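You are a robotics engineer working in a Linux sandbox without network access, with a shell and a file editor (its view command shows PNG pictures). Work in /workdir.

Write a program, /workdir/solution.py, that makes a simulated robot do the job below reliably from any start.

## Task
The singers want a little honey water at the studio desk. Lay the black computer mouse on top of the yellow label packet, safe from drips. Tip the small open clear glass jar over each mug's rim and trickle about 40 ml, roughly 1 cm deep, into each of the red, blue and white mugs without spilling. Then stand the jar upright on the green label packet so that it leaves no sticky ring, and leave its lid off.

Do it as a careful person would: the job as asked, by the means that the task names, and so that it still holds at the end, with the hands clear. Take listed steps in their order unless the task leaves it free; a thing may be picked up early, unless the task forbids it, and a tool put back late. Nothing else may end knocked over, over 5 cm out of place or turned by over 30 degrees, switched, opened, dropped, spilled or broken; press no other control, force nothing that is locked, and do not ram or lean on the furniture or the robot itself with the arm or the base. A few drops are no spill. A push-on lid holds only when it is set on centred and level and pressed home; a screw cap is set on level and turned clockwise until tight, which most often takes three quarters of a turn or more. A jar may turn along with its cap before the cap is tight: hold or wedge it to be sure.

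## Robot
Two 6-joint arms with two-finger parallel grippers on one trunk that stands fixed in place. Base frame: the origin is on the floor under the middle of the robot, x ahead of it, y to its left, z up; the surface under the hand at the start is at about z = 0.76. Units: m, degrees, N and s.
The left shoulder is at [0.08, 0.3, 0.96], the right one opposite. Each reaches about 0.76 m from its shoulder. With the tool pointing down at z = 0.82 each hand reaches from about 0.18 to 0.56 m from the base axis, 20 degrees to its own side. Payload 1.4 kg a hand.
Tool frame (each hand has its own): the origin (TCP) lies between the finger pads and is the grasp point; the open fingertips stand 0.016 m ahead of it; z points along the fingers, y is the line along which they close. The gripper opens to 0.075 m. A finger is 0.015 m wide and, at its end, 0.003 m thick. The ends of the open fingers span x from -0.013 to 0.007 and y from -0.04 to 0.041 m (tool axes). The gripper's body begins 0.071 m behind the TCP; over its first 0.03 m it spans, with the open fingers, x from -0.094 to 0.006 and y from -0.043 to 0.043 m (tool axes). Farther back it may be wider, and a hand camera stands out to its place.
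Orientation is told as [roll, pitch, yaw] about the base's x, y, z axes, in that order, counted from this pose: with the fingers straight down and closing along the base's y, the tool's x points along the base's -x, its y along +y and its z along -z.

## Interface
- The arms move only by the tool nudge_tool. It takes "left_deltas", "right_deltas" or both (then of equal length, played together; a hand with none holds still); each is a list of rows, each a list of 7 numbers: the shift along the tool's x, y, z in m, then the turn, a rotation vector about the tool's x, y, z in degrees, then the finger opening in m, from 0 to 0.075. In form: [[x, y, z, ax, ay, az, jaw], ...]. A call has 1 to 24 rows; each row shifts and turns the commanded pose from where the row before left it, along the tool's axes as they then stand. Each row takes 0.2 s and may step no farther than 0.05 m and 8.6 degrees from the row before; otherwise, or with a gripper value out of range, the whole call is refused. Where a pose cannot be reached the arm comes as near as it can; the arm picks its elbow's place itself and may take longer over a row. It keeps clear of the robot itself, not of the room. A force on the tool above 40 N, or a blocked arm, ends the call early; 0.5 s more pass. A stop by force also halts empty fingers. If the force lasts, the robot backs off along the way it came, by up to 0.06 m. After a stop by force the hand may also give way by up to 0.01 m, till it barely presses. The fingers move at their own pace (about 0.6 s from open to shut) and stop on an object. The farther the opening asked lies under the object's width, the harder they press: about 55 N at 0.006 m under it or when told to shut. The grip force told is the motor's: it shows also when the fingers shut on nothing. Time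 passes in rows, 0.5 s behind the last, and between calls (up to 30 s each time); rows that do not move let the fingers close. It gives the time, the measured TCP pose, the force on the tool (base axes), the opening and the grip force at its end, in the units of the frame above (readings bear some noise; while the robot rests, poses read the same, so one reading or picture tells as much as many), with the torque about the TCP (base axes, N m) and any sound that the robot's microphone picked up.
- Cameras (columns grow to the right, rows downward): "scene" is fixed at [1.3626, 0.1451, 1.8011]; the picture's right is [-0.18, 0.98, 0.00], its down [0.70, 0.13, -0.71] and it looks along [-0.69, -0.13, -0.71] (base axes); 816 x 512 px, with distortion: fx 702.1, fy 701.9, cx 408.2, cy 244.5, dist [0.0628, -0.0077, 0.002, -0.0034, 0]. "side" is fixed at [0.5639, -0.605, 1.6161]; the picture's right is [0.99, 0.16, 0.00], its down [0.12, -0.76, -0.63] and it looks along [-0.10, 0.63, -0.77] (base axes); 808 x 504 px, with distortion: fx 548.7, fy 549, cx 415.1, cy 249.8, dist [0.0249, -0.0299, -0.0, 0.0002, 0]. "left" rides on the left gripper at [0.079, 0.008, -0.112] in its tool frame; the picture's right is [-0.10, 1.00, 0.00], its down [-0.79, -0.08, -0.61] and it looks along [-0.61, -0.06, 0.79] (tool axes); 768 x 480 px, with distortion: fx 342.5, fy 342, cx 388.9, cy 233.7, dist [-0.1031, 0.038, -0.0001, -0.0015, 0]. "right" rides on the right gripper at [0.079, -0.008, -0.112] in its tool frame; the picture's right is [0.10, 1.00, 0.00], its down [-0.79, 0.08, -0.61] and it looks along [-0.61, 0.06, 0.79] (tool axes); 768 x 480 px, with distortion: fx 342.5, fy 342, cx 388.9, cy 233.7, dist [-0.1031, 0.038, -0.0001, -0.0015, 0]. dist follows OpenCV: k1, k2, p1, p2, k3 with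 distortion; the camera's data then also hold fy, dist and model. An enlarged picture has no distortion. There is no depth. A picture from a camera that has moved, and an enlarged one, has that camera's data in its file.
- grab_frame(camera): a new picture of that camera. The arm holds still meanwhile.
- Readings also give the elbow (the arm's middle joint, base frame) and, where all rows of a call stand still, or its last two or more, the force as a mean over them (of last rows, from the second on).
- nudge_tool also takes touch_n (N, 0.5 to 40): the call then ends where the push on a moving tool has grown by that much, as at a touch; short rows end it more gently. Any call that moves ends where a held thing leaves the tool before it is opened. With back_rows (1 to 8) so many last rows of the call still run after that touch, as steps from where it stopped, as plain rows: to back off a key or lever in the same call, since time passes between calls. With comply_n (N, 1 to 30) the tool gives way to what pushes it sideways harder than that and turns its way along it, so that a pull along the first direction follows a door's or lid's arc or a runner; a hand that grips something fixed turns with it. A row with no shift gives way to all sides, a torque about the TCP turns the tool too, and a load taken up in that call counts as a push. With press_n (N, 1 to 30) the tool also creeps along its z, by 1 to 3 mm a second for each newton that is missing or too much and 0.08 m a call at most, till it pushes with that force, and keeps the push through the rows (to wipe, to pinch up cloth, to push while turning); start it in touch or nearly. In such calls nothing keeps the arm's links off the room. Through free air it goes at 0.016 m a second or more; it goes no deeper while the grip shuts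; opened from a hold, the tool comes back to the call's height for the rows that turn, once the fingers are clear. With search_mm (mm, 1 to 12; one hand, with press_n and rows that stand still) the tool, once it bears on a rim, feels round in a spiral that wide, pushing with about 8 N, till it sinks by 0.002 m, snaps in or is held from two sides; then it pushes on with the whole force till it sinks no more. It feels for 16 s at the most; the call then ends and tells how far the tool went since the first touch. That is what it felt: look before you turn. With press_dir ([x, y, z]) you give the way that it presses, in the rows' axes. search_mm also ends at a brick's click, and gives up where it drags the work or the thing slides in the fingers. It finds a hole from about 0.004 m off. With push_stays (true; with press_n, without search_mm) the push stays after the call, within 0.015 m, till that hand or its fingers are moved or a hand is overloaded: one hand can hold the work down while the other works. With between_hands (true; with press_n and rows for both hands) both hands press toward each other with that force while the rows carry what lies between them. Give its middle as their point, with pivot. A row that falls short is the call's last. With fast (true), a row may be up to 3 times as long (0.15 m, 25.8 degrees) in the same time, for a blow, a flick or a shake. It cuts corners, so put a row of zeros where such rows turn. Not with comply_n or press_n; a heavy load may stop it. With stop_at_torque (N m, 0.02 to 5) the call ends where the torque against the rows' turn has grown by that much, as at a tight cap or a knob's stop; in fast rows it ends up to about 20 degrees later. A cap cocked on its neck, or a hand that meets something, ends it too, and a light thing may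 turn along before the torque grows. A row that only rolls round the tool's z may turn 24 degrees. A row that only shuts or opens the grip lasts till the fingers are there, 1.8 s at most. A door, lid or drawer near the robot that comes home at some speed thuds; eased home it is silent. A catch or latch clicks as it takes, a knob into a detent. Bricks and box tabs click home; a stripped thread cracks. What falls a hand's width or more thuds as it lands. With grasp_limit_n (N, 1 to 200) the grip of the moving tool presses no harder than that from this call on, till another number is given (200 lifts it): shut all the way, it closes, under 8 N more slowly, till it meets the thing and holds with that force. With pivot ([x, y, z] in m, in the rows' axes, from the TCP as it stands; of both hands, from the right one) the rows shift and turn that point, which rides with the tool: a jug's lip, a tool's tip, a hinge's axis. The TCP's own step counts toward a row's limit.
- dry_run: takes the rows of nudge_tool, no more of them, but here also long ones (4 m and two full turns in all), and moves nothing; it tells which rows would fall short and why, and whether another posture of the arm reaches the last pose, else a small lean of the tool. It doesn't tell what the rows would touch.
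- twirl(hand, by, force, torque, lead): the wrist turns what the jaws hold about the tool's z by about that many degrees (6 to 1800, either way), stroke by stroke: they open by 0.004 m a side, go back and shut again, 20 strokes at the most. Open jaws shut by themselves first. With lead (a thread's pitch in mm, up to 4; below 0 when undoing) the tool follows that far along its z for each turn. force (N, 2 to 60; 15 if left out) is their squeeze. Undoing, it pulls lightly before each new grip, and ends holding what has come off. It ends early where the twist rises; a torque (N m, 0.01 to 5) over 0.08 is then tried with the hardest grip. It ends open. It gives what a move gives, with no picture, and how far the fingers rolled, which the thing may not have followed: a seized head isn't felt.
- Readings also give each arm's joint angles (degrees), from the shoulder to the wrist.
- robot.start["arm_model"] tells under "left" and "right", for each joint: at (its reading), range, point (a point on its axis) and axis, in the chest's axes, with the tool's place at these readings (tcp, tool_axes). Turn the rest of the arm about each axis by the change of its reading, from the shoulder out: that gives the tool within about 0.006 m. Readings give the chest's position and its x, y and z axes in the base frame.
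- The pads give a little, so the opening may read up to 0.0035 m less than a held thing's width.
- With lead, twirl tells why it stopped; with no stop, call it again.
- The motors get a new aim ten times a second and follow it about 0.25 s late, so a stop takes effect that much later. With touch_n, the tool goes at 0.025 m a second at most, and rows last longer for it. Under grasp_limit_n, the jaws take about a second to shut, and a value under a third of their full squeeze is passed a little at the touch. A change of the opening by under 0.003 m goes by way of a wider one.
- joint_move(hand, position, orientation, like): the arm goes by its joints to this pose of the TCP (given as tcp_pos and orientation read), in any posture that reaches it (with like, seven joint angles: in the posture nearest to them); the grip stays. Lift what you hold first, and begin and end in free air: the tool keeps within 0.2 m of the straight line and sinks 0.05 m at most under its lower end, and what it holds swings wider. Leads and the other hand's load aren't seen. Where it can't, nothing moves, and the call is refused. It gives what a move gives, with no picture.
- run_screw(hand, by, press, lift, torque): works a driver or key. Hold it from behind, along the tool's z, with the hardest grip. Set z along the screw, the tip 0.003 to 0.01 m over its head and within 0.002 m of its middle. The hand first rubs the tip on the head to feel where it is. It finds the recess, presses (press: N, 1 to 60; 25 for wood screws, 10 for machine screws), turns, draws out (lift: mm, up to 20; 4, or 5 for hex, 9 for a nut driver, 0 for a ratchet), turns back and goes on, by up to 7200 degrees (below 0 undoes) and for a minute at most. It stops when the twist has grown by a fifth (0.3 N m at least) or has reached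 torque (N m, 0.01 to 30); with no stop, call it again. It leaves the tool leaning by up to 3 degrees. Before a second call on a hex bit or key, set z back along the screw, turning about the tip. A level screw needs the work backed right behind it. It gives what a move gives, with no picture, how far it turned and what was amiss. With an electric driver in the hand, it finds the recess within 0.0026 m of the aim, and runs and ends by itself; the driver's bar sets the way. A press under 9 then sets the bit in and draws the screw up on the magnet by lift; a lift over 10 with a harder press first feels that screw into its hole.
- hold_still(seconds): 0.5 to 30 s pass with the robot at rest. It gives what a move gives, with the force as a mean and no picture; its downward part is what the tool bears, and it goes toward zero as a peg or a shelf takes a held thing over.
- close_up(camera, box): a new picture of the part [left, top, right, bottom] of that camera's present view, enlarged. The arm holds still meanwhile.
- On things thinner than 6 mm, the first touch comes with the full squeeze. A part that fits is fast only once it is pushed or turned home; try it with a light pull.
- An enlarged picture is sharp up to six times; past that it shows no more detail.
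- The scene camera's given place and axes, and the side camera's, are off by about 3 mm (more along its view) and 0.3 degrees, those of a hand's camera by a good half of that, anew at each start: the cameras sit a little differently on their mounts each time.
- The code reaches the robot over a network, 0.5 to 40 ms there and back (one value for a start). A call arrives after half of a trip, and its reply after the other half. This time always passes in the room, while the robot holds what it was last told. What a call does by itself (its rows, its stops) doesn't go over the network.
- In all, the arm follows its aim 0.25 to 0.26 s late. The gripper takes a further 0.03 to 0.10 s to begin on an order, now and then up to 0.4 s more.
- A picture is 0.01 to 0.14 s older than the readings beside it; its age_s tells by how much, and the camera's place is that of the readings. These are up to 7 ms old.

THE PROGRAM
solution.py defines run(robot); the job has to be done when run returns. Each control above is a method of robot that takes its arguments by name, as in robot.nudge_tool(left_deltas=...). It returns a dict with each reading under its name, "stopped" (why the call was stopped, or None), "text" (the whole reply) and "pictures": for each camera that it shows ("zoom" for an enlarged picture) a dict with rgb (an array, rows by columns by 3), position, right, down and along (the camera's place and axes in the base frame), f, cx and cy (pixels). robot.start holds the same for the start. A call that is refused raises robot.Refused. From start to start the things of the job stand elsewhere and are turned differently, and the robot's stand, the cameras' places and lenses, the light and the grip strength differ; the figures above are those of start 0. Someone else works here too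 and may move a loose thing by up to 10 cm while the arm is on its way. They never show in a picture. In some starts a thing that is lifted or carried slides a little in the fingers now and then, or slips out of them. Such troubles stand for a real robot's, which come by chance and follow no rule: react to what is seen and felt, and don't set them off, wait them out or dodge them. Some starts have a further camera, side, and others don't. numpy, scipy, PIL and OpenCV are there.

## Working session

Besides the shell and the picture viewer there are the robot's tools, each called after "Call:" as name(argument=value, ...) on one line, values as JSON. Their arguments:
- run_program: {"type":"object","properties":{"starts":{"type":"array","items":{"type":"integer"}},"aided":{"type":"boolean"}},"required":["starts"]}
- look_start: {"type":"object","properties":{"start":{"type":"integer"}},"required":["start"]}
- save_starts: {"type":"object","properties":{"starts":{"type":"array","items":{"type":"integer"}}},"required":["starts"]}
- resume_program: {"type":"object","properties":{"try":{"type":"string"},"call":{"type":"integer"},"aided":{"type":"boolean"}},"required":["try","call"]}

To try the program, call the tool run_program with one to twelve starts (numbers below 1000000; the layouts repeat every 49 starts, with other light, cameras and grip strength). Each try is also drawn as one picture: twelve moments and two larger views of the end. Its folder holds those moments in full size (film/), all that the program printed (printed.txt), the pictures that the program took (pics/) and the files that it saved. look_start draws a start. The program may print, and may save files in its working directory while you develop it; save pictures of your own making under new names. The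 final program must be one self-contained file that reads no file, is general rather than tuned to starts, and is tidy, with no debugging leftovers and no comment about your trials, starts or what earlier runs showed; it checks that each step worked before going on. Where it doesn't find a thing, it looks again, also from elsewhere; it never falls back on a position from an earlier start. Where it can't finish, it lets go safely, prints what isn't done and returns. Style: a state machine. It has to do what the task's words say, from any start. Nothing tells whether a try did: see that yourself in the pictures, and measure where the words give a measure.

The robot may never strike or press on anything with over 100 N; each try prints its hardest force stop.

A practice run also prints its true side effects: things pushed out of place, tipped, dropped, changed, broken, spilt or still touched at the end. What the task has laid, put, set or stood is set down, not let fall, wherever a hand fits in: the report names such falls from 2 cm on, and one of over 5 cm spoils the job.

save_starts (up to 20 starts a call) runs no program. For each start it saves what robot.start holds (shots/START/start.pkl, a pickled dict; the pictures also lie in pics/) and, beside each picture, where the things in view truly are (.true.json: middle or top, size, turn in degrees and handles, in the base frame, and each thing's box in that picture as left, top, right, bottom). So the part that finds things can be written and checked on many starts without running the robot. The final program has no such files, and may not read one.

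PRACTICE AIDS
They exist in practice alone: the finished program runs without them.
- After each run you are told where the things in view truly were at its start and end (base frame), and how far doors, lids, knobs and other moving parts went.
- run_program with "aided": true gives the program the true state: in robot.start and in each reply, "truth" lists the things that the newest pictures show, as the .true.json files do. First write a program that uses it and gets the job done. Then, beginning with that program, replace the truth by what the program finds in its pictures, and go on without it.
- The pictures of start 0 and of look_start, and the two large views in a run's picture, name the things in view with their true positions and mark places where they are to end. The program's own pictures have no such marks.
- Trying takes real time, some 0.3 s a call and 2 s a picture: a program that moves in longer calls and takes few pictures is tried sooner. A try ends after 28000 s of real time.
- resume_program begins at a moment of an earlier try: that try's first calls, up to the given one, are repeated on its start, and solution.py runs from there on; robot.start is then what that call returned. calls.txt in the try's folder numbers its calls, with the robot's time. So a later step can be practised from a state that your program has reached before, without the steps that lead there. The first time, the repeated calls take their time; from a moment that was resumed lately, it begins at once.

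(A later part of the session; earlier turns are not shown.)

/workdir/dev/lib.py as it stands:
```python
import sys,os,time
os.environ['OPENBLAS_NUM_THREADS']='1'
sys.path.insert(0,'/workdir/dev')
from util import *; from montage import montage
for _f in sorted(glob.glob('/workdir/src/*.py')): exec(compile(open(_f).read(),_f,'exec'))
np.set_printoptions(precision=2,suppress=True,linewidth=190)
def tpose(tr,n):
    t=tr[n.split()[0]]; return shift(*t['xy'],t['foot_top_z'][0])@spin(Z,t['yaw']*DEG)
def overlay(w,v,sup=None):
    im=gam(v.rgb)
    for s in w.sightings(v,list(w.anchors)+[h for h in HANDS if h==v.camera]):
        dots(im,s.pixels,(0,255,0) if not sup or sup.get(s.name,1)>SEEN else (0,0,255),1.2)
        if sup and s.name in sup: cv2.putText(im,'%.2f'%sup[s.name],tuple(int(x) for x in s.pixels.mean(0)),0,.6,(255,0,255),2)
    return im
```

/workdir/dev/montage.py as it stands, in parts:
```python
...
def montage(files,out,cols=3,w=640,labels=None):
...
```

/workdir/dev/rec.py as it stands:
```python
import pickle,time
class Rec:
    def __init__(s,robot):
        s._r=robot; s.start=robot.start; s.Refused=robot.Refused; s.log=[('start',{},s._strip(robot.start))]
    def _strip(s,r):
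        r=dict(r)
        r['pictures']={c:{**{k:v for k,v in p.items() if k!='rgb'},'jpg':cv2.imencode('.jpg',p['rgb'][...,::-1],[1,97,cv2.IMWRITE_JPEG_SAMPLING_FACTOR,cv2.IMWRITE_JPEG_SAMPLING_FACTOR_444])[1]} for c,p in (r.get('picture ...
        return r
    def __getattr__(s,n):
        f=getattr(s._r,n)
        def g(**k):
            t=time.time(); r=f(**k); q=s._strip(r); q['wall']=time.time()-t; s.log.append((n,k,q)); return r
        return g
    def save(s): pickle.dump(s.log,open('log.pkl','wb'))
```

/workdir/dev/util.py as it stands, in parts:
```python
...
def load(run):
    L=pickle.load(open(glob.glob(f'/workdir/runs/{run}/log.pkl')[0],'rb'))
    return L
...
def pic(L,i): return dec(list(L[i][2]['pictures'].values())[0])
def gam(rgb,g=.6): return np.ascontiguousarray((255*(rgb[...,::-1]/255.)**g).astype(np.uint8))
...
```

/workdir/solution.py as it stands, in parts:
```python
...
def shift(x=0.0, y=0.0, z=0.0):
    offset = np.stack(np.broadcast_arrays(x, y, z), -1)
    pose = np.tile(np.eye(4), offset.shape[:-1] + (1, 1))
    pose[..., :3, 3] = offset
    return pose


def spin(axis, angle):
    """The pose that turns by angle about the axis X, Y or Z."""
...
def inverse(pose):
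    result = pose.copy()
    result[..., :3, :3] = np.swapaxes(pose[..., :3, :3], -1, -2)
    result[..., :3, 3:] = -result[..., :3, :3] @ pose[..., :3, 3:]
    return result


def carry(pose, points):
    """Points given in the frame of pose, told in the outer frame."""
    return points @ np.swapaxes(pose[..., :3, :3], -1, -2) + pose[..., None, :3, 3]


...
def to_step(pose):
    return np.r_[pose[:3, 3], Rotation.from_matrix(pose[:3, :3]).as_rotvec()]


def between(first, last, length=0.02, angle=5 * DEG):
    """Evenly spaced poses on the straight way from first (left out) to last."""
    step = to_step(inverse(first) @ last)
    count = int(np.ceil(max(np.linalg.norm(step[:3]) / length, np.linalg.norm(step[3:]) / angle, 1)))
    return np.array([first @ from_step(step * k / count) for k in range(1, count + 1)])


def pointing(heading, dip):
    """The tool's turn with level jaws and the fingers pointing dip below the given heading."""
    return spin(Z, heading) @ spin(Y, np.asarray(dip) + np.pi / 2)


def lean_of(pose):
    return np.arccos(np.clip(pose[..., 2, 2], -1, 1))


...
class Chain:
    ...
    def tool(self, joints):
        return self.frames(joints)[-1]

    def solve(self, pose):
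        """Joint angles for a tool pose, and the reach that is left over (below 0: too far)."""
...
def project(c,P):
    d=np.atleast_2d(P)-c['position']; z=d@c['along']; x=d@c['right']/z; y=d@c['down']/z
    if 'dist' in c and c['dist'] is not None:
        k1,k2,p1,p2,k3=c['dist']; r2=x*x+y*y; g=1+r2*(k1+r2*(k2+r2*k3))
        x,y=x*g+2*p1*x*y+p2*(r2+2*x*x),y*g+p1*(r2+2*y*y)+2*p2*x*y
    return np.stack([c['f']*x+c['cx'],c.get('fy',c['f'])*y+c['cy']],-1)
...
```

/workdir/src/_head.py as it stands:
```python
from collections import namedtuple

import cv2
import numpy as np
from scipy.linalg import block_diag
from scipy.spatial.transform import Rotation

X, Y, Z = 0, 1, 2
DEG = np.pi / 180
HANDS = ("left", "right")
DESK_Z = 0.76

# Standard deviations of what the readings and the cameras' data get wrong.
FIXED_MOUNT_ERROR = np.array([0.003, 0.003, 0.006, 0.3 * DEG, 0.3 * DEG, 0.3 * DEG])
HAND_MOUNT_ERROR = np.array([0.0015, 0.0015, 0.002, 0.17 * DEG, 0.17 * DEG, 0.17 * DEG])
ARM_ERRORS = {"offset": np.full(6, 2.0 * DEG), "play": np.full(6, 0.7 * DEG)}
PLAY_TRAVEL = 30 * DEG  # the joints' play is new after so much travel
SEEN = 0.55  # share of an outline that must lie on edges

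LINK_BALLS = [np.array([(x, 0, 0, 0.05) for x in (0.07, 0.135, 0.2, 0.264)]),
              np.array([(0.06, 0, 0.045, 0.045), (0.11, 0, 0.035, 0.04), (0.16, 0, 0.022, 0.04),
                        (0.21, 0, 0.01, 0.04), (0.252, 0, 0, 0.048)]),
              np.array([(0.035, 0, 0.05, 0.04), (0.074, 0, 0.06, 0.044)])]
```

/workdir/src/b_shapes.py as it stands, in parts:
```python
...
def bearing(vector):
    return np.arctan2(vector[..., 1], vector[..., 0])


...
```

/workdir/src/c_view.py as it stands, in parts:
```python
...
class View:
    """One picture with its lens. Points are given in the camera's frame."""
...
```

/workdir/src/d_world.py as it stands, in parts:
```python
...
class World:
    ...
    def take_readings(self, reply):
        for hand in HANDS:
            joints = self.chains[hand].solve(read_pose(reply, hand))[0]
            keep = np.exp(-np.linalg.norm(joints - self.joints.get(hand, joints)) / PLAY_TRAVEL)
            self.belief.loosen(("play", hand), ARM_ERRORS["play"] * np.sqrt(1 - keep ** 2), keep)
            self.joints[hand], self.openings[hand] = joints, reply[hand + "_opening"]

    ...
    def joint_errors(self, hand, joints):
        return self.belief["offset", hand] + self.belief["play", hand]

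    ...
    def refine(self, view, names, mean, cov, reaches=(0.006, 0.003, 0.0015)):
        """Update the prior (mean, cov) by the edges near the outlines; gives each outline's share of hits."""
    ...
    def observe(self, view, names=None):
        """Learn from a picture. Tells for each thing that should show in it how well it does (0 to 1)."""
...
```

```bash
cd /workdir && cat > src/e_arm.py <<'E'
# ----------------------------------------------------------------------------------------------
# Moving an arm
# ----------------------------------------------------------------------------------------------

class Setback(Exception):
    """A step didn't work."""


class Arm:
    """Takes the true tool along given poses, making up for joint errors, sag and friction."""

    def __init__(self, robot, world, hand):
        self.robot, self.world, self.hand = robot, world, hand
        self.chain = world.chains[hand]
        self.command = world.joints[hand].copy()
        self.sag = np.zeros(6)
        self.jaw = OPEN

    def follow(self, poses, **options):
        """Play one row for each pose. Returns why the arm stopped early, or None."""
        for first in range(0, len(poses), 21):
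            stopped = self.play(poses[first:first + 21], options)
            if stopped:
                return stopped
        return None

    def play(self, poses, options):
        world, hand = self.world, self.hand
        begin = reached = world.joints[hand]
        lead, sense = self.command - reached, np.zeros(6)
        aims = [self.chain.tool(self.command)]
        for joints in self.chain.solve(np.array(poses))[0]:
            goal = joints - world.joint_errors(hand, joints)
            goal = np.clip(goal, *(self.chain.limits + [2 * DEG, -2 * DEG]).T)
            goal[2] = max(goal[2], LEAST_ELBOW)
            moving = np.abs(goal - reached) > 0.08 * DEG
            sense, reached = np.where(moving, np.sign(goal - reached), sense), np.where(moving, goal, reached)
            lead = lead + sense * np.maximum(FRICTION - sense * (lead - self.sag), 0)
            aims.extend(between(aims[-1], self.chain.tool(goal + lead), 0.049, 8.5 * DEG))
        aims = aims[:25]
        rows = [[*(to_step(inverse(a) @ b) / np.repeat([1, DEG], 3)).tolist(), self.jaw] for a, b in zip(aims, aims[1:])]
        reply = self.robot.nudge_tool(**{hand + "_deltas": rows}, **options)
        world.take_readings(reply)
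        if reply["stopped"]:
            self.command = world.joints[hand] + self.sag
        else:
            self.command = self.chain.solve(aims[-1])[0]
            lead = self.command - world.joints[hand]
            moved = np.abs(world.joints[hand] - begin) > 0.15 * DEG
            self.sag += 0.5 * moved * (lead - 1.2 * sense * FRICTION - self.sag)
        self.goal = goal
        return reply["stopped"]


E
python3 - <<'E'
import re
p='/workdir/src/_head.py'; s=open(p).read()
s=s.replace('SEEN = 0.55','OPEN = 0.075\nFRICTION = np.array([0.17, 0.5, 0.45, 0.35, 0.25, 0.23]) * DEG  # by so much a moving joint trails at least\nLEAST_ELBOW = 8 * DEG\nSEEN = 0.55').replace('np.full(6, 0.7 * DEG)','np.full(6, 0.5 * DEG)')
open(p,'w').write(s)
E
cat > dev/e4.py <<'E'
def named(T):
    g=lambda n:[t for t in T if t['name']==n]
    o={'mouse':g('computer mouse')[0],'jar':g('honey jar')[0]}
    o.update(zip(['yellow packet','green packet'],g('label packet'))); o.update(zip(MUGS,g('mug')))
    return {k:shift(*t['centre'][:2],t['foot_top_z'][0])@spin(Z,t['yaw']*DEG)@shift(-.019*(k in MUGS)) for k,t in o.items()}
def main(robot):
    np.set_printoptions(precision=2,suppress=True,linewidth=190)
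    w=World(robot.start); arms={h:Arm(robot,w,h) for h in HANDS}
    for n,p in named(robot.start['truth']).items(): w.put(n,p,[5e-4,5e-4,2e-4,1e-3,1e-3,.006])
    def rep(h,T,s):
        a=arms[h]; r=robot.log[-1][2]; r['dbg']=dict(goal=a.goal,cmd=a.command,sag=a.sag.copy())
        print(len(robot.log)-1,h[0],r['time'],'err',(w.tool(h)-T)[:3,3]*1000,'dq',(w.joints[h]-a.goal)/DEG,'sag',a.sag/DEG,'F',r[h+'_ft_force'],r[h+'_opening'],s,r.get('sound',''))
    def lin(h,T,**k): rep(h,T,arms[h].follow(between(w.tool(h),T,**k)))
    def go(h,T):
        c=w.chains[h]; q0,q1=c.solve(w.tool(h))[0],c.solve(T)[0]
        n=int(max(np.abs(q1-q0).sum()/(10*DEG),np.linalg.norm(to_step(inverse(w.tool(h))@T)[3:])/(6*DEG),np.abs(q1-q0)[:3].max()/(3.5*DEG)))+1
        rep(h,T,arms[h].follow(c.tool(q0+(q1-q0)*np.linspace(0,1,n+1)[1:,None])))
    def look(cam,obs=True):
        r=robot.grab_frame(camera=cam); v=View(cam,r['pictures'][cam])
        if obs: print('  look',len(robot.log)-1,cam,{k:round(x,2) for k,x in w.observe(v).items()})
        robot.log[-1][2]['dbg']=dict(eye=w.eye(cam),poses={n:w.pose(n) for n in w.anchors})
        return v
    def zoom(cam,P,half):
        l=w.lenses[cam]; p=carry(inverse(w.eye(cam)),np.array([P]))[0]; u=l.project(p); s=half*l.focal[0]/p[2]
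        box=np.r_[np.maximum(u-s,0),np.minimum(u+s,l.size)].astype(int).tolist()
        robot.close_up(camera=cam,box=box); robot.log[-1][2]['dbg']=dict(eye=w.eye(cam),poses={n:w.pose(n) for n in w.anchors})
    for h in HANDS: lin(h,shift(z=.07)@w.tool(h))
    J,M=w.pose('jar')[:3,3],w.pose('red mug')[:3,3]
    go('left',shift(M[0]-.03,M[1]+.04,1.07)@pointing(-25*DEG,95*DEG)@shift(-.079,0,.112) if 0 else shift(M[0]+.0,M[1]+.035,1.0)@pointing(-28*DEG,80*DEG))
    look('left')
    h='right'; G=shift(*J)@shift(z=.056)@pointing(10*DEG,30*DEG)
    P=shift(z=.12)@G@shift(z=-.08); go(h,P); v=look(h); w.refine(v,[h],w.belief.mean.copy(),w.belief.cov)
    for d in(.08,.04,.04,.02,0):
        G=shift(*w.pose('jar')[:3,3])@shift(z=.056)@pointing(10*DEG,30*DEG)
        lin(h,G@shift(z=-d),length=.01); v=look(h); print('   rel',to_step(inverse(G@shift(z=-d))@w.tool(h))*np.repeat([1000,1/DEG],3))
    zoom('side',J+[-.03,0,.05],.1); zoom('scene',J+[-.03,0,.05],.1)
    arms[h].jaw=0.; T=w.tool(h); rep(h,T,arms[h].follow([T]*3))
    w.put('jar',w.pose('jar'),[.002]*3+[1.5*DEG]*3,h); look(h)
    lin(h,shift(z=.11)@T,length=.008); look(h); print('lean',lean_of(w.pose('jar'))/DEG)
    phi=10*DEG; hd=35*DEG
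    def pose(t):
        I=inverse(w.pose('jar'))@w.tool(h); a=bearing(I[:3,2]); I=spin(Z,-a-(90*DEG-phi))@I
        return shift(*M)@spin(Z,hd+90*DEG)@shift(-.014,0,.095+max(.032,.096*np.cos(t)*(t<50*DEG)+.02))@spin(Y,t)@shift(-.026,0,-.096)@I
    lin(h,shift(z=.02)@pose(0),length=.015); look(h)
    Ts=[pose(t*DEG) for t in range(3,53,3)]; rep(h,Ts[-1],arms[h].follow(Ts)); look(h)
    t0=51
    for t in(54,57,60,63,66,69,72,75,78,81,84,87,90):
        Ts=[pose(x*DEG) for x in np.linspace(t0,t,7)[1:]]; t0=t; rep(h,Ts[-1],arms[h].follow(Ts))
        zoom('scene',M+[0,-.03,.11],.08); print(robot.log[-2][2]['text'][-200:] if t in(66,) else '')
        robot.hold_still(seconds=3); look(h); print('TILT',t,lean_of(w.pose('jar'))/DEG,[(x['tilt'],x['centre']) for x in robot.log[-1][2]['truth'] if x['name']=='honey jar'])
        zoom('side',M+[0,-.03,.09],.09); look('left',False)
    Ts=[pose(t*DEG) for t in range(87,-1,-3)]; rep(h,Ts[-1],arms[h].follow(Ts)); look(h)
    K=w.pose('green packet')[:3,3]; I=inverse(w.pose('jar'))@w.tool(h); T=shift(*K)@shift(z=.02)@spin(Z,24*DEG-bearing(I[:3,2]))@I
    lin(h,shift(z=.11)@T,length=.015); look(h); lin(h,shift(z=.015)@T,length=.01); look(h)
    for z in(.008,.004,0,-.004,-.008): lin(h,shift(z=z)@T,length=.002)
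    look(h); arms[h].jaw=OPEN; T=w.tool(h); rep(h,T,arms[h].follow([T]*3)); look(h)
    lin(h,T@shift(z=-.07),length=.008); look(h)
E
cat > dev/mk.sh <<'E'
#!/bin/bash
cd /workdir; LC_ALL=C; cat src/*.py dev/rec.py "$@" > solution.py; python3 -c "import ast;ast.parse(open('solution.py').read())"
E
chmod +x dev/mk.sh; dev/mk.sh dev/e4.py; head -5 solution.py
python3 - <<'E'
import sys; sys.path.insert(0,'/workdir/dev')
from lib import *
st=pickle.load(open('/workdir/shots/0/start.pkl','rb')); w=World(st); c=w.chains['left']
for d in (70,75,80,85,90):
  for z in (.97,1.0):
    T=shift(.539,.074+.035,z)@pointing(-28*DEG,d*DEG); q,s=c.solve(T); print(d,z,q/DEG,s,(T@w.mounts['left'])[:3,3])
E
```

```text
from collections import namedtuple

import cv2
import numpy as np
from scipy.linalg import block_diag
70 0.97 [-21.53 -28.85   0.    98.97  -2.21   6.08] -0.0032908054883845628 [0.44 0.17 1.05]
70 1.0 [-21.53 -31.67   0.   101.79  -2.21   6.08] -0.01841316914213531 [0.44 0.17 1.08]
75 0.97 [-21.72 -28.02   0.   103.1   -1.62   6.07] -0.02302165218745722 [0.45 0.17 1.06]
75 1.0 [-21.72 -30.76   0.   105.84  -1.62   6.07] -0.03774732439773931 [0.45 0.17 1.09]
80 0.97 [-21.89 -27.07   0.   107.12  -1.06   6.01] -0.042152422388080146 [0.46 0.16 1.07]
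80 1.0 [-21.89 -29.74   0.   109.8   -1.06   6.01] -0.056426756569343706 [0.46 0.16 1.1 ]
85 0.97 [-22.06 -26.01   0.   111.04  -0.52   5.92] -0.06060587115272864 [0.46 0.16 1.07]
85 1.0 [-22.06 -28.63   0.   113.66  -0.52   5.92] -0.07437952894410704 [0.46 0.16 1.1 ]
90 0.97 [-22.22 -24.87   0.   114.87  -0.     5.78] -0.07831233809083482 [0.47 0.15 1.08]
90 1.0 [-22.22 -27.44   0.   117.44  -0.     5.78] -0.09154057835958629 [0.47 0.15 1.11]
```

```bash
cd /workdir && python3 - <<'E'
p='/workdir/dev/e4.py'; s=open(p).read()
i=s.index("    go('left'"); j=s.index("\n",i)
s=s[:i]+"    go('left',shift(.52,.13,.97)@pointing(-33*DEG,68*DEG))"+s[j:]
s=s.replace("look('left',False)","zoom('left',M+[0,0,.07],.08)")
open(p,'w').write(s)
E
dev/mk.sh dev/e4.py
```

```text
(no output)
```

Call:
run_program(starts=[0], aided=true)

```text
start 0: the program crashed; ended at 0 s after 0 calls; force stops 0; side effects: none; picture: runs/006_start0/film.png
truly, at the start (base frame, m): computer mouse middle [0.417, 0.274, 0.777], turned -49.0 degrees; label packet middle [0.399, 0.06, 0.77], turned -94.0 degrees; honey jar middle [0.511, -0.108, 0.808], turned 4.0 degrees; mug middle [0.558, 0.071, 0.807], turned -8.0 degrees; mug middle [0.624, -0.238, 0.807], turned 74.0 degrees; mug middle [0.434, -0.277, 0.807], turned 121.0 degrees; label packet middle [0.715, -0.006, 0.77], turned -54.0 degrees; enter key middle [0.526, 0.444, 0.779], slid to -0.0 (shut 0.0, open 0.002); lid middle [0.65, -0.35, 0.767], turned -90.0 degrees; space key middle [0.493, 0.591, 0.779], slid to -0.0 (shut 0.0, open 0.002); computer keyboard middle [0.535, 0.58, 0.772], turned -90.0 degrees; keyboard d five key middle [0.754, 0.337, 0.8], turned to -0.0 degrees (shut 0.0, open 2.0);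 keyboard g five key middle [0.754, 0.262, 0.8], turned to -0.0 degrees (shut 0.0, open 2.0); keyboard a five key middle [0.754, 0.237, 0.8], turned to -0.0 degrees (shut 0.0, open 2.0); keyboard e five key middle [0.763, 0.31, 0.8], turned to -0.0 degrees (shut 0.0, open 2.0); keyboard f five key middle [0.763, 0.289, 0.8], turned to -0.0 degrees (shut 0.0, open 2.0)
truly, at the end (base frame, m): computer mouse middle [0.417, 0.274, 0.777], turned -49.0 degrees; label packet middle [0.399, 0.06, 0.77], turned -94.0 degrees; honey jar middle [0.511, -0.108, 0.808], turned 4.0 degrees; mug middle [0.558, 0.071, 0.807], turned -8.0 degrees; mug middle [0.624, -0.238, 0.807], turned 74.0 degrees; mug middle [0.434, -0.277, 0.807], turned 121.0 degrees; label packet middle [0.715, -0.006, 0.77], turned -54.0 degrees; enter key middle [0.526, 0.444, 0.779], slid to -0.0 (shut 0.0, open 0.002); lid middle [0.65, -0.35, 0.767], turned -90.0 degrees; space key middle [0.493, 0.591, 0.779], slid to -0.0 (shut 0.0, open 0.002); computer keyboard middle [0.535, 0.58, 0.772], turned -90.0 degrees; keyboard d five key middle [0.754, 0.337, 0.8], turned to -0.0 degrees (shut 0.0, open 2.0); keyboard g five key middle [0.754, 0.262, 0.8], turned to -0.0 degrees (shut 0.0, open 2.0); keyboard a five key middle [0.754, 0.237, 0.8], turned to -0.0 degrees (shut 0.0, open 2.0); keyboard e five key middle [0.763, 0.31, 0.8], turned to -0.0 degrees (shut 0.0, open 2.0); keyboard f five key middle [0.763, 0.289, 0.8], turned to -0.0 degrees (shut 0.0, open 2.0)
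truly, parts that move: enter key slides from 0 (shut) to 2 (open) mm: -0 at the start, -0 to -0 on the way, -0 at the end; space key slides from 0 (shut) to 2 (open) mm: -0 at the start, -0 to -0 on the way, -0 at the end; keyboard d five key turns from 0 (shut) to 2 (open) degrees: -0 at the start, -0 to -0 on the way, -0 at the end; keyboard g five key turns from 0 (shut) to 2 (open) degrees: -0 at the start, -0 to -0 on the way, -0 at the end; keyboard a five key turns from 0 (shut) to 2 (open) degrees: -0 at the start, -0 to -0 on the way, -0 at the end; keyboard e five key turns from 0 (shut) to 2 (open) degrees: -0 at the start, -0 to -0 on the way, -0 at the end; keyboard f five key turns from 0 (shut) to 2 (open) degrees: -0 at the start, -0 to -0 on the way, -0 at the end
Traceback (most recent call last):
KeyError: 'run'
```

```bash
cd /workdir && tail -3 dev/rec.py; head -5 dev/e3.py; grep -n "^def run\|^def main\|^class" solution.py; ls -la solution.py; wc -l solution.py
```

```text
            t=time.time(); r=f(**k); q=s._strip(r); q['wall']=time.time()-t; s.log.append((n,k,q)); return r
        return g
    def save(s): pickle.dump(s.log,open('log.pkl','wb'))
def run(robot):
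    robot=Rec(robot)
    try: main(robot)
    finally: robot.save(); print(' '*3000)
def rd(r,h):
104:class Chain:
205:class Mug:
237:class Packet:
261:class Mouse:
292:class Jar:
323:class Gripper:
400:class View:
488:class Belief:
524:class World:
770:class Setback(Exception):
774:class Arm:
821:class Rec:
839:def main(robot):
-rw-r--r-- 1 agent agent 46254 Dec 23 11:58 solution.py
890 solution.py
```

```bash
cd /workdir && head -4 dev/e3.py >> dev/rec.py && dev/mk.sh dev/e4.py
```

```text
(no output)
```

Call:
run_program(starts=[0], aided=true)

```text
start 0: the program ran to its end; ended at 139 s after 122 calls; force stops 0; side effects: spilled 8 ml or g; something was spilt; picture: runs/007_start0/film.png
truly, at the start (base frame, m): computer mouse middle [0.417, 0.274, 0.777], turned -49.0 degrees; label packet middle [0.399, 0.06, 0.77], turned -94.0 degrees; honey jar middle [0.511, -0.108, 0.808], turned 4.0 degrees; mug middle [0.558, 0.071, 0.807], turned -8.0 degrees; mug middle [0.624, -0.238, 0.807], turned 74.0 degrees; mug middle [0.434, -0.277, 0.807], turned 121.0 degrees; label packet middle [0.715, -0.006, 0.77], turned -54.0 degrees; enter key middle [0.526, 0.444, 0.779], slid to -0.0 (shut 0.0, open 0.002); lid middle [0.65, -0.35, 0.767], turned -90.0 degrees; space key middle [0.493, 0.591, 0.779], slid to -0.0 (shut 0.0, open 0.002); computer keyboard middle [0.535, 0.58, 0.772], turned -90.0 degrees; keyboard d five key middle [0.754, 0.337, 0.8], turned to -0.0 degrees (shut 0.0, open 2.0); keyboard g five key middle [0.754, 0.262, 0.8], turned to -0.0 degrees (shut 0.0, open 2.0); keyboard a five key middle [0.754, 0.237, 0.8], turned to -0.0 degrees (shut 0.0, open 2.0); keyboard e five key middle [0.763, 0.31, 0.8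], turned to -0.0 degrees (shut 0.0, open 2.0); keyboard f five key middle [0.763, 0.289, 0.8], turned to -0.0 degrees (shut 0.0, open 2.0)
truly, at the end (base frame, m): computer mouse middle [0.417, 0.274, 0.777], turned -49.0 degrees; label packet middle [0.399, 0.06, 0.77], turned -94.0 degrees; honey jar middle [0.717, -0.002, 0.828], turned 17.0 degrees; mug middle [0.559, 0.07, 0.807], turned -9.0 degrees; mug middle [0.624, -0.238, 0.807], turned 74.0 degrees; mug middle [0.434, -0.277, 0.807], turned 121.0 degrees; label packet middle [0.715, -0.006, 0.77], turned -54.0 degrees; keyboard c six key middle [0.768, 0.187, 0.8], turned to -0.0 degrees (shut 0.0, open 2.0); keyboard b five key middle [0.763, 0.21, 0.8], turned to -0.0 degrees (shut 0.0, open 2.0); keyboard a five key middle [0.754, 0.237, 0.8], turned to -0.0 degrees (shut 0.0, open 2.0); keyboard a sharp five key middle [0.794, 0.225, 0.808], turned to -0.0 degrees (shut 0.0, open 2.0); keyboard g five key middle [0.754, 0.262, 0.8], turned to -0.0 degrees (shut 0.0, open 2.0); gourd shaker middle [0.9, -0.215, 0.795], turned -125.0 degrees; keyboard g sharp five key middle [0.794, 0.25, 0.808], turned to -0.0 degrees (shut 0.0, open 2.0); keyboard f five key middle [0.763, 0.289, 0.8], turned to -0.0 degrees (shut 0.0, open 2.0); keyboard f sharp five key middle [0.794, 0.275, 0.808], turned to -0.0 degrees (shut 0.0, open 2.0)
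truly, parts that move: enter key slides from 0 (shut) to 2 (open) mm: -0 at the start, -0 to -0 on the way, -0 at the end; space key slides from 0 (shut) to 2 (open) mm: -0 at the start, -0 to -0 on the way, -0 at the end; keyboard d five key turns from 0 (shut) to 2 (open) degrees: -0 at the start, -0 to -0 on the way, -0 at the end; keyboard g five key turns from 0 (shut) to 2 (open) degrees: -0 at the start, -0 to -0 on the way, -0 at the end; keyboard a five key turns from 0 (shut) to 2 (open) degrees: -0 at the start, -0 to -0 on the way, -0 at the end; keyboard e five key turns from 0 (shut) to 2 (open) degrees: -0 at the start, -0 to -0 on the way, -0 at the end; keyboard f five key turns from 0 (shut) to 2 (open) degrees: -0 at the start, -0 to -0 on the way, -0 at the end; keyboard b five key turns from 0 (shut) to 2 (open) degrees: -0 at the start, -0 to -0 on the way, -0 at the end
```

```bash
cd /workdir; cut -c1-230 runs/007_start0/printed.txt | sed "s/ mug//g;s/ packet//g;s/'//g;s/  */ /g"
```

```text
1 l 1.5 err [-1.4 -0.2 -0.6] dq [-0.03 0.27 -0.14 0.47 0. -0.03] sag [ 0. -0.08 0.12 -0.27 0. 0. ] F [0.0, 0.3, -3.4] 0.075 None 
2 r 2.8 err [-0. -1. -0.8] dq [-0.22 0.4 -0.33 0.32 0.1 -0.02] sag [ 0.12 -0.15 0.21 -0.2 0. 0. ] F [-1.3, 0.4, -2.0] 0.075 None 
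3 l 5.5 err [2.9 3.5 2.7] dq [ 0.49 -0.53 0.43 -0.71 -0.1 0.47] sag [-0.23 0.13 -0.06 0.12 0.08 -0.26] F [-5.4, 2.3, -2.1] 0.075 None 
 look 4 left {green: 0.97, red: 0.92, white: 0.88, blue: 0.94, jar: 0.88}
6 r 11.7 err [-0.77 0.53 0.6 ] dq [ 0.15 -0.1 -0.14 0.36 -0.1 0.11] sag [-0.12 -0.09 0.1 -0.27 0.17 -0.15] F [7.0, 2.7, 1.2] 0.075 None 
 look 7 right {green: 0.96, red: 0.82, blue: 0.83}
8 r 15.3 err [-2.11 -0.59 0.64] dq [ 0.03 -0.54 0.43 0.19 0.09 -0.05] sag [-0.12 0.13 -0.1 -0.44 0.1 -0.1 ] F [0.0, 0.9, 2.8] 0.075 None 
 look 9 right {red: 0.85, blue: 0.78, jar: 0.71, green: 0.82, white: 0.87, yellow: 0.84}
 rel [ 2.15 3.51 -2.88 0.04 -0.03 0.46]
10 r 17.5 err [ 0.7 -1.15 -0.32] dq [-0.25 0.07 0.09 -0.23 0.33 0.2 ] sag [ 0.01 0.2 -0.1 -0.41 -0.09 -0.18] F [-3.2, -0.7, 2.7] 0.075 None 
 look 11 right {red: 0.58, blue: 0.69, jar: 0.82, green: 0.73}
 rel [ 0.65 -0.2 0.23 -0.19 0.06 0.43]
12 r 18.7 err [-0.16 -0.25 -0.33] dq [ 0.06 0.04 -0.01 0.06 -0.15 -0.27] sag [-0.04 0.2 -0.1 -0.48 0.01 -0.09] F [-3.0, -2.4, 1.4] 0.075 None 
 look 13 right {red: 0.57, blue: 0.72, jar: 0.78, green: 0.7}
 rel [ 0.1 -1.53 0.48 0.24 0.03 -0.25]
14 r 20.1 err [1.44 0.96 0.64] dq [ 0.12 0.22 -0.21 -0.32 -0.18 -0.25] sag [-0.08 0.12 0.01 -0.28 0.07 0.06] F [-4.5, -1.6, 2.7] 0.075 None 
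 look 15 right {red: 0.65, blue: 0.65, jar: 0.81, green: 0.8}
 rel [-1.32 2.16 0.71 -0.04 -0.32 -0.33]
16 r 21.6 err [0.09 0.31 2.24] dq [-0.01 -0.32 0.27 -0.38 0.19 -0.03] sag [-0.09 0.23 -0.08 -0.2 0.01 0.1 ] F [-4.8, -1.8, 4.1] 0.075 None 
 look 17 right {red: 0.63, blue: 0.63, jar: 0.83, green: 0.77}
 rel [-2.21 0.39 -1.06 -0.23 -0.3 0.08]
20 r 23.5 err [-0.11 -0.12 -0.68] dq [ 0.05 0.1 -0.06 0.09 -0.16 -0.05] sag [-0.09 0.23 -0.08 -0.2 0.2 0.1 ] F [-2.8, -1.7, 1.9] 0.0689 None 
 look 21 right {red: 0.64, blue: 0.6, jar: 0.87, green: 0.81}
22 r 27.4 err [-13.8 -8.1 -27.99] dq [-0.27 1.26 1.37 2.79 0.69 -0. ] sag [-0.1 -0.35 -0.78 -1.64 -0.17 0.1 ] F [1.3, -0.4, -7.3] 0.0689 None 
 look 23 right {red: 0.83, blue: 0.74, jar: 0.83}
lean 5.164295093884666
24 r 30.8 err [ -3.32 -10.8 -13.24] dq [-0.53 0.46 0.33 2.67 -0.4 -0.15] sag [ 0.15 -0.63 -1.3 -3.01 0.01 0.2 ] F [-10.6, -8.1, -5.5] 0.0689 None 
 look 25 right {jar: 0.83, red: 0.95}
26 r 35.3 err [16.76 13.94 62.63] dq [-0.36 -3.02 -2.08 -5.32 0.61 3.75] sag [ 0.46 0.83 -0.3 -0.31 -0.28 -1.65] F [-2.3, -4.9, 7.0] 0.0689 None 
 look 27 right {red: 0.91, jar: 0.85}
28 r 37.7 err [3.17 4.2 3.97] dq [ 0.47 0.9 -0.1 -3.24 -1.11 -3.05] sag [ 0.38 1.11 0.24 1.34 0.14 -1.05] F [-1.9, -4.3, 5.6] 0.0689 None 

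 look 31 right {red: 0.77, jar: 0.84, green: 0.97, mouse: 1.0}
TILT 54 57.18253418608288 [(56, [0.583, 0.021, 0.886])]
34 r 43.7 err [1.65 2.27 5. ] dq [ 0.05 -0.14 -0.11 -0.91 0.07 -0.36] sag [ 0.38 1.13 0.25 1.83 0.14 -1.05] F [0.7, -1.5, 3.2] 0.0689 None 

 look 37 right {red: 0.78, jar: 0.85, green: 0.97, mouse: 0.94}
TILT 57 57.13271484917251 [(56, [0.582, 0.021, 0.886])]
40 r 49.8 err [0.01 2.43 2.05] dq [ 0.19 -0.02 0.3 -1.26 -0.03 -0.32] sag [ 0.27 1.15 0.1 2.5 0.14 -0.87] F [-1.5, -2.3, 4.9] 0.0689 None 

 look 43 right {red: 0.75, jar: 0.89, green: 0.97, mouse: 1.0}
TILT 60 60.211417316376874 [(59, [0.581, 0.021, 0.887])]
46 r 55.9 err [0.09 1.92 0.83] dq [ 0.08 -0.01 -0.27 0.26 0.21 -0.08] sag [ 0.21 1.17 0.2 2.4 0.04 -0.8 ] F [-2.8, -3.6, 4.3] 0.0689 None 

 look 49 right {red: 0.83, jar: 0.83, green: 0.94}
TILT 63 63.119518838600435 [(61, [0.581, 0.02, 0.888])]
52 r 61.7 err [-0.1 -0.3 -1.67] dq [ 0. 0.11 0.02 0.1 -0.06 -0.23] sag [ 0.19 1.12 0.23 2.3 0.02 -0.66] F [-3.0, -4.3, 3.5] 0.0689 None 
ght_elbow: [0.22, -0.154, 1.1359]
right joints allow a turn about the tools z of: [180.0, -50.0]
chest position: [0.0, -0.0001, 0.9602]
chest axes: [[1.0, 0.0, 0.0], [0.0, 1.0, 0.0], [0.0, 0.0, 1.0]]
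 look 55 right {jar: 0.79, red: 0.76, green: 0.93}
TILT 66 66.52805532781723 [(65, [0.581, 0.018, 0.888])]
58 r 67.7 err [-0.69 -0.8 -3.79] dq [ 0.06 0.3 0.2 -0.13 -0.23 -0.4 ] sag [ 0.15 0.94 0.42 2.32 0.13 -0.44] F [-0.8, -2.0, 3.8] 0.0689 None 

 look 61 right {jar: 0.79, red: 0.76, green: 0.9}
TILT 69 69.59919882416793 [(67, [0.58, 0.018, 0.889])]
64 r 73.6 err [-2.26 0.79 -4.46] dq [ 0.2 0.08 0.06 1.03 0.09 -0.11] sag [ 0.04 0.85 0.34 1.82 0.1 -0.36] F [-2.3, -1.7, 2.3] 0.0689 None 

 look 67 right {jar: 0.84, red: 0.76, green: 0.88}
TILT 72 72.40376889880443 [(70, [0.579, 0.02, 0.89])]
70 r 79.5 err [-2.29 -0.71 -6.4 ] dq [ 0.05 -0.06 0.38 1.35 0.44 0.1 ] sag [ 0.04 0.84 0.39 0.89 -0.13 -0.39] F [-0.9, 0.2, 3.3] 0.0689 None 

 look 73 right {jar: 0.86, red: 0.62, green: 0.88}
TILT 75 75.03684997171139 [(73, [0.579, 0.019, 0.891])]
76 r 85.4 err [-1.58 -0.93 -8.36] dq [0.03 0.34 0.26 0.77 0.17 0.9 ] sag [ 0.01 0.66 0.39 0.05 -0.33 -0.85] F [-2.5, -2.5, 2.3] 0.0689 None 

 look 79 right {jar: 0.8, green: 0.92, red: 0.9}
TILT 78 77.22268132802346 [(75, [0.579, 0.019, 0.891])]
82 r 91.3 err [-0.19 -3.42 -8.23] dq [-0.19 0.42 0.2 0.84 -0.09 0.19] sag [ 0.08 0.4 0.39 -0.8 -0.39 -1.18] F [2.3, 1.1, -0.1] 0.0689 None 

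 look 85 right {green: 0.9, jar: 0.79, red: 0.86}
TILT 81 81.11174089468327 [(79, [0.579, 0.017, 0.894])]
88 r 97.2 err [ 1.33 -6.09 -6.52] dq [-0.4 0.45 0.08 0.62 -0.58 -0.04] sag [ 0.32 0.13 0.39 -1.53 -0.12 -1.33] F [-0.8, -2.4, 2.2] 0.0689 None 

 look 91 right {green: 0.88, jar: 0.84, red: 0.92}
TILT 84 84.3227960977553 [(82, [0.58, 0.015, 0.899])]
94 r 103.0 err [ 0.46 -6.34 -3.8 ] dq [-0.34 0.02 0.38 0.4 -0.77 0.44] sag [ 0.61 0.07 -0.02 -2.09 0.29 -1.62] F [-1.1, -4.7, 1.5] 0.0689 None 

 look 97 right {green: 0.91, jar: 0.84, red: 0.86}
TILT 87 86.87222911516842 [(85, [0.578, 0.015, 0.904])]
100 r 108.8 err [ 1.47 -5.16 -0.66] dq [-0.34 0.14 0.22 -0.7 -0.7 0.01] sag [ 0.93 -0.03 -0.34 -2.02 0.67 -1.77] F [-3.1, -6.3, 2.9] 0.0689 None 

 look 103 right {green: 0.9, jar: 0.79, red: 0.86}
TILT 90 90.08130933739943 [(88, [0.578, 0.018, 0.91])]
107 r 120.2 err [-13.9 8.08 -8.33] dq [ 0.99 0.05 0.39 1.72 1.45 -0.47] sag [ 0.36 -1.54 -0.93 -4.42 0.65 0.19] F [-6.3, -2.2, -1.7] 0.0689 None 
 look 108 right {jar: 0.82, red: 1.0, mouse: 1.0}
109 r 124.1 err [-17.42 -12.65 -34.74] dq [-0.24 0.89 -4.2 -0.72 0.63 0.81] sag [ 0.23 -2.02 1.22 -4.03 0.36 0.19] F [1.9, 0.1, -2.6] 0.0689 None 
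 look 110 right {jar: 0.85}
111 r 126.3 err [1.51 4.35 7.68] dq [ 0.24 0.26 -1.75 -0.03 -0. 0.52] sag [ 0.09 -2.2 2.14 -3.97 0.21 -0.05] F [3.2, 1.3, -1.4] 0.0689 None 
 look 112 right {jar: 0.87, green: 0.98}
113 r 128.4 err [-1.79 -0.9 -5.09] dq [ 0.03 -1.52 4.17 -2.35 -0.16 -0.38] sag [ 0.09 -1.4 0.01 -2.77 0.07 0.03] F [3.8, 1.9, -3.7] 0.0689 None 
114 r 129.6 err [ 1.81 3.19 11.38] dq [ 0.15 -0.31 -1.05 0.22 0.06 0.05] sag [ 0.09 -1.29 0.01 -2.7 0.02 -0.02] F [-11.5, -4.6, -0.3] 0.0689 None 
115 r 131.8 err [ 1.28 0.81 -0.27] dq [-0.02 0.53 -0.72 -0.19 0.12 0. ] sag [ 0.11 -1.51 0.33 -2.58 0.02 -0.02] F [-10.0, -3.8, -0.8] 0.0689 None 
116 r 132.9 err [2. 0.09 4.47] dq [-0. -1.25 2.38 -2.23 -0.29 -0. ] sag [ 0.11 -0.83 -0.7 -1.43 0.19 -0.02] F [1.2, 1.3, -0.6] 0.0689 None 
117 r 134.5 err [1.56 1.38 8.57] dq [ 0.01 0.24 -1.99 1.22 0.12 0.04] sag [ 0.11 -1. 0.32 -1.88 0.1 -0.02] F [1.8, 0.9, -1.3] 0.0689 None 
 look 118 right {green: 1.0, jar: 0.88}
119 r 136.1 err [2.45 0.58 2.68] dq [-0.04 0.06 -0.04 -0.91 0.04 -0.03] sag [ 0.11 -1. 0.32 -1.45 0.1 -0.02] F [3.7, 0.7, -0.2] 0.075 None 
 look 120 right {green: 0.96, jar: 0.74}
121 r 138.8 err [3.34 1.26 6.39] dq [-0.01 -0.11 -0.06 -1.16 0.11 0.11] sag [ 0.11 -0.9 0.34 -0.83 0.1 -0.02] F [8.3, 3.4, -0.9] 0.075 None 
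 look 122 right {green: 0.79, jar: 0.2}
 
```

View /workdir/runs/007_start0/film.png

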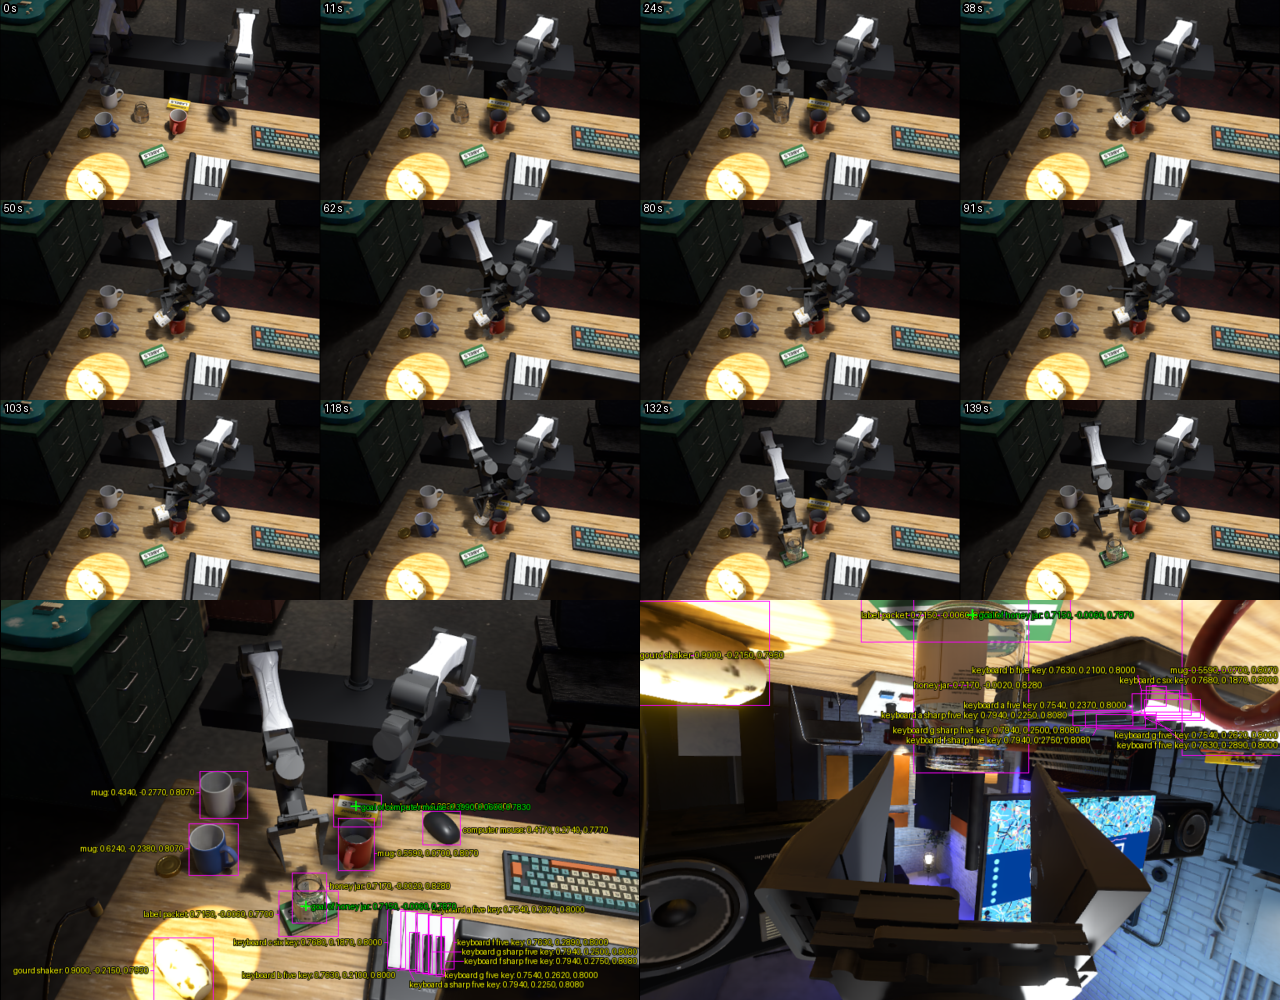

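```bash
cd /workdir && cat > dev/v3.py <<'E'
from lib import *
L=load('007_start0')
import collections
W=collections.defaultdict(list)
for n,k,r in L[1:]: W[n,k.get('camera')].append(r['wall'])
for k,v in W.items(): print(k,len(v),round(np.mean(v),1))
montage([gam(pic(L,29+6*i)['rgb']) for i in range(12)],'out/m1.png',4,480,[str(54+3*i) for i in range(12)])
montage([gam(pic(L,33+6*i)['rgb']) for i in range(1,13)],'out/m2.png',4,480,[str(54+3*i) for i in range(1,13)])
E
python3 dev/v3.py
```

```text
('nudge_tool', None) 38 8.3
('grab_frame', 'left') 1 2.7
('grab_frame', 'right') 29 2.3
('close_up', 'side') 14 5.0
('close_up', 'scene') 14 3.8
('hold_still', None) 13 23.0
('close_up', 'left') 13 2.4
```

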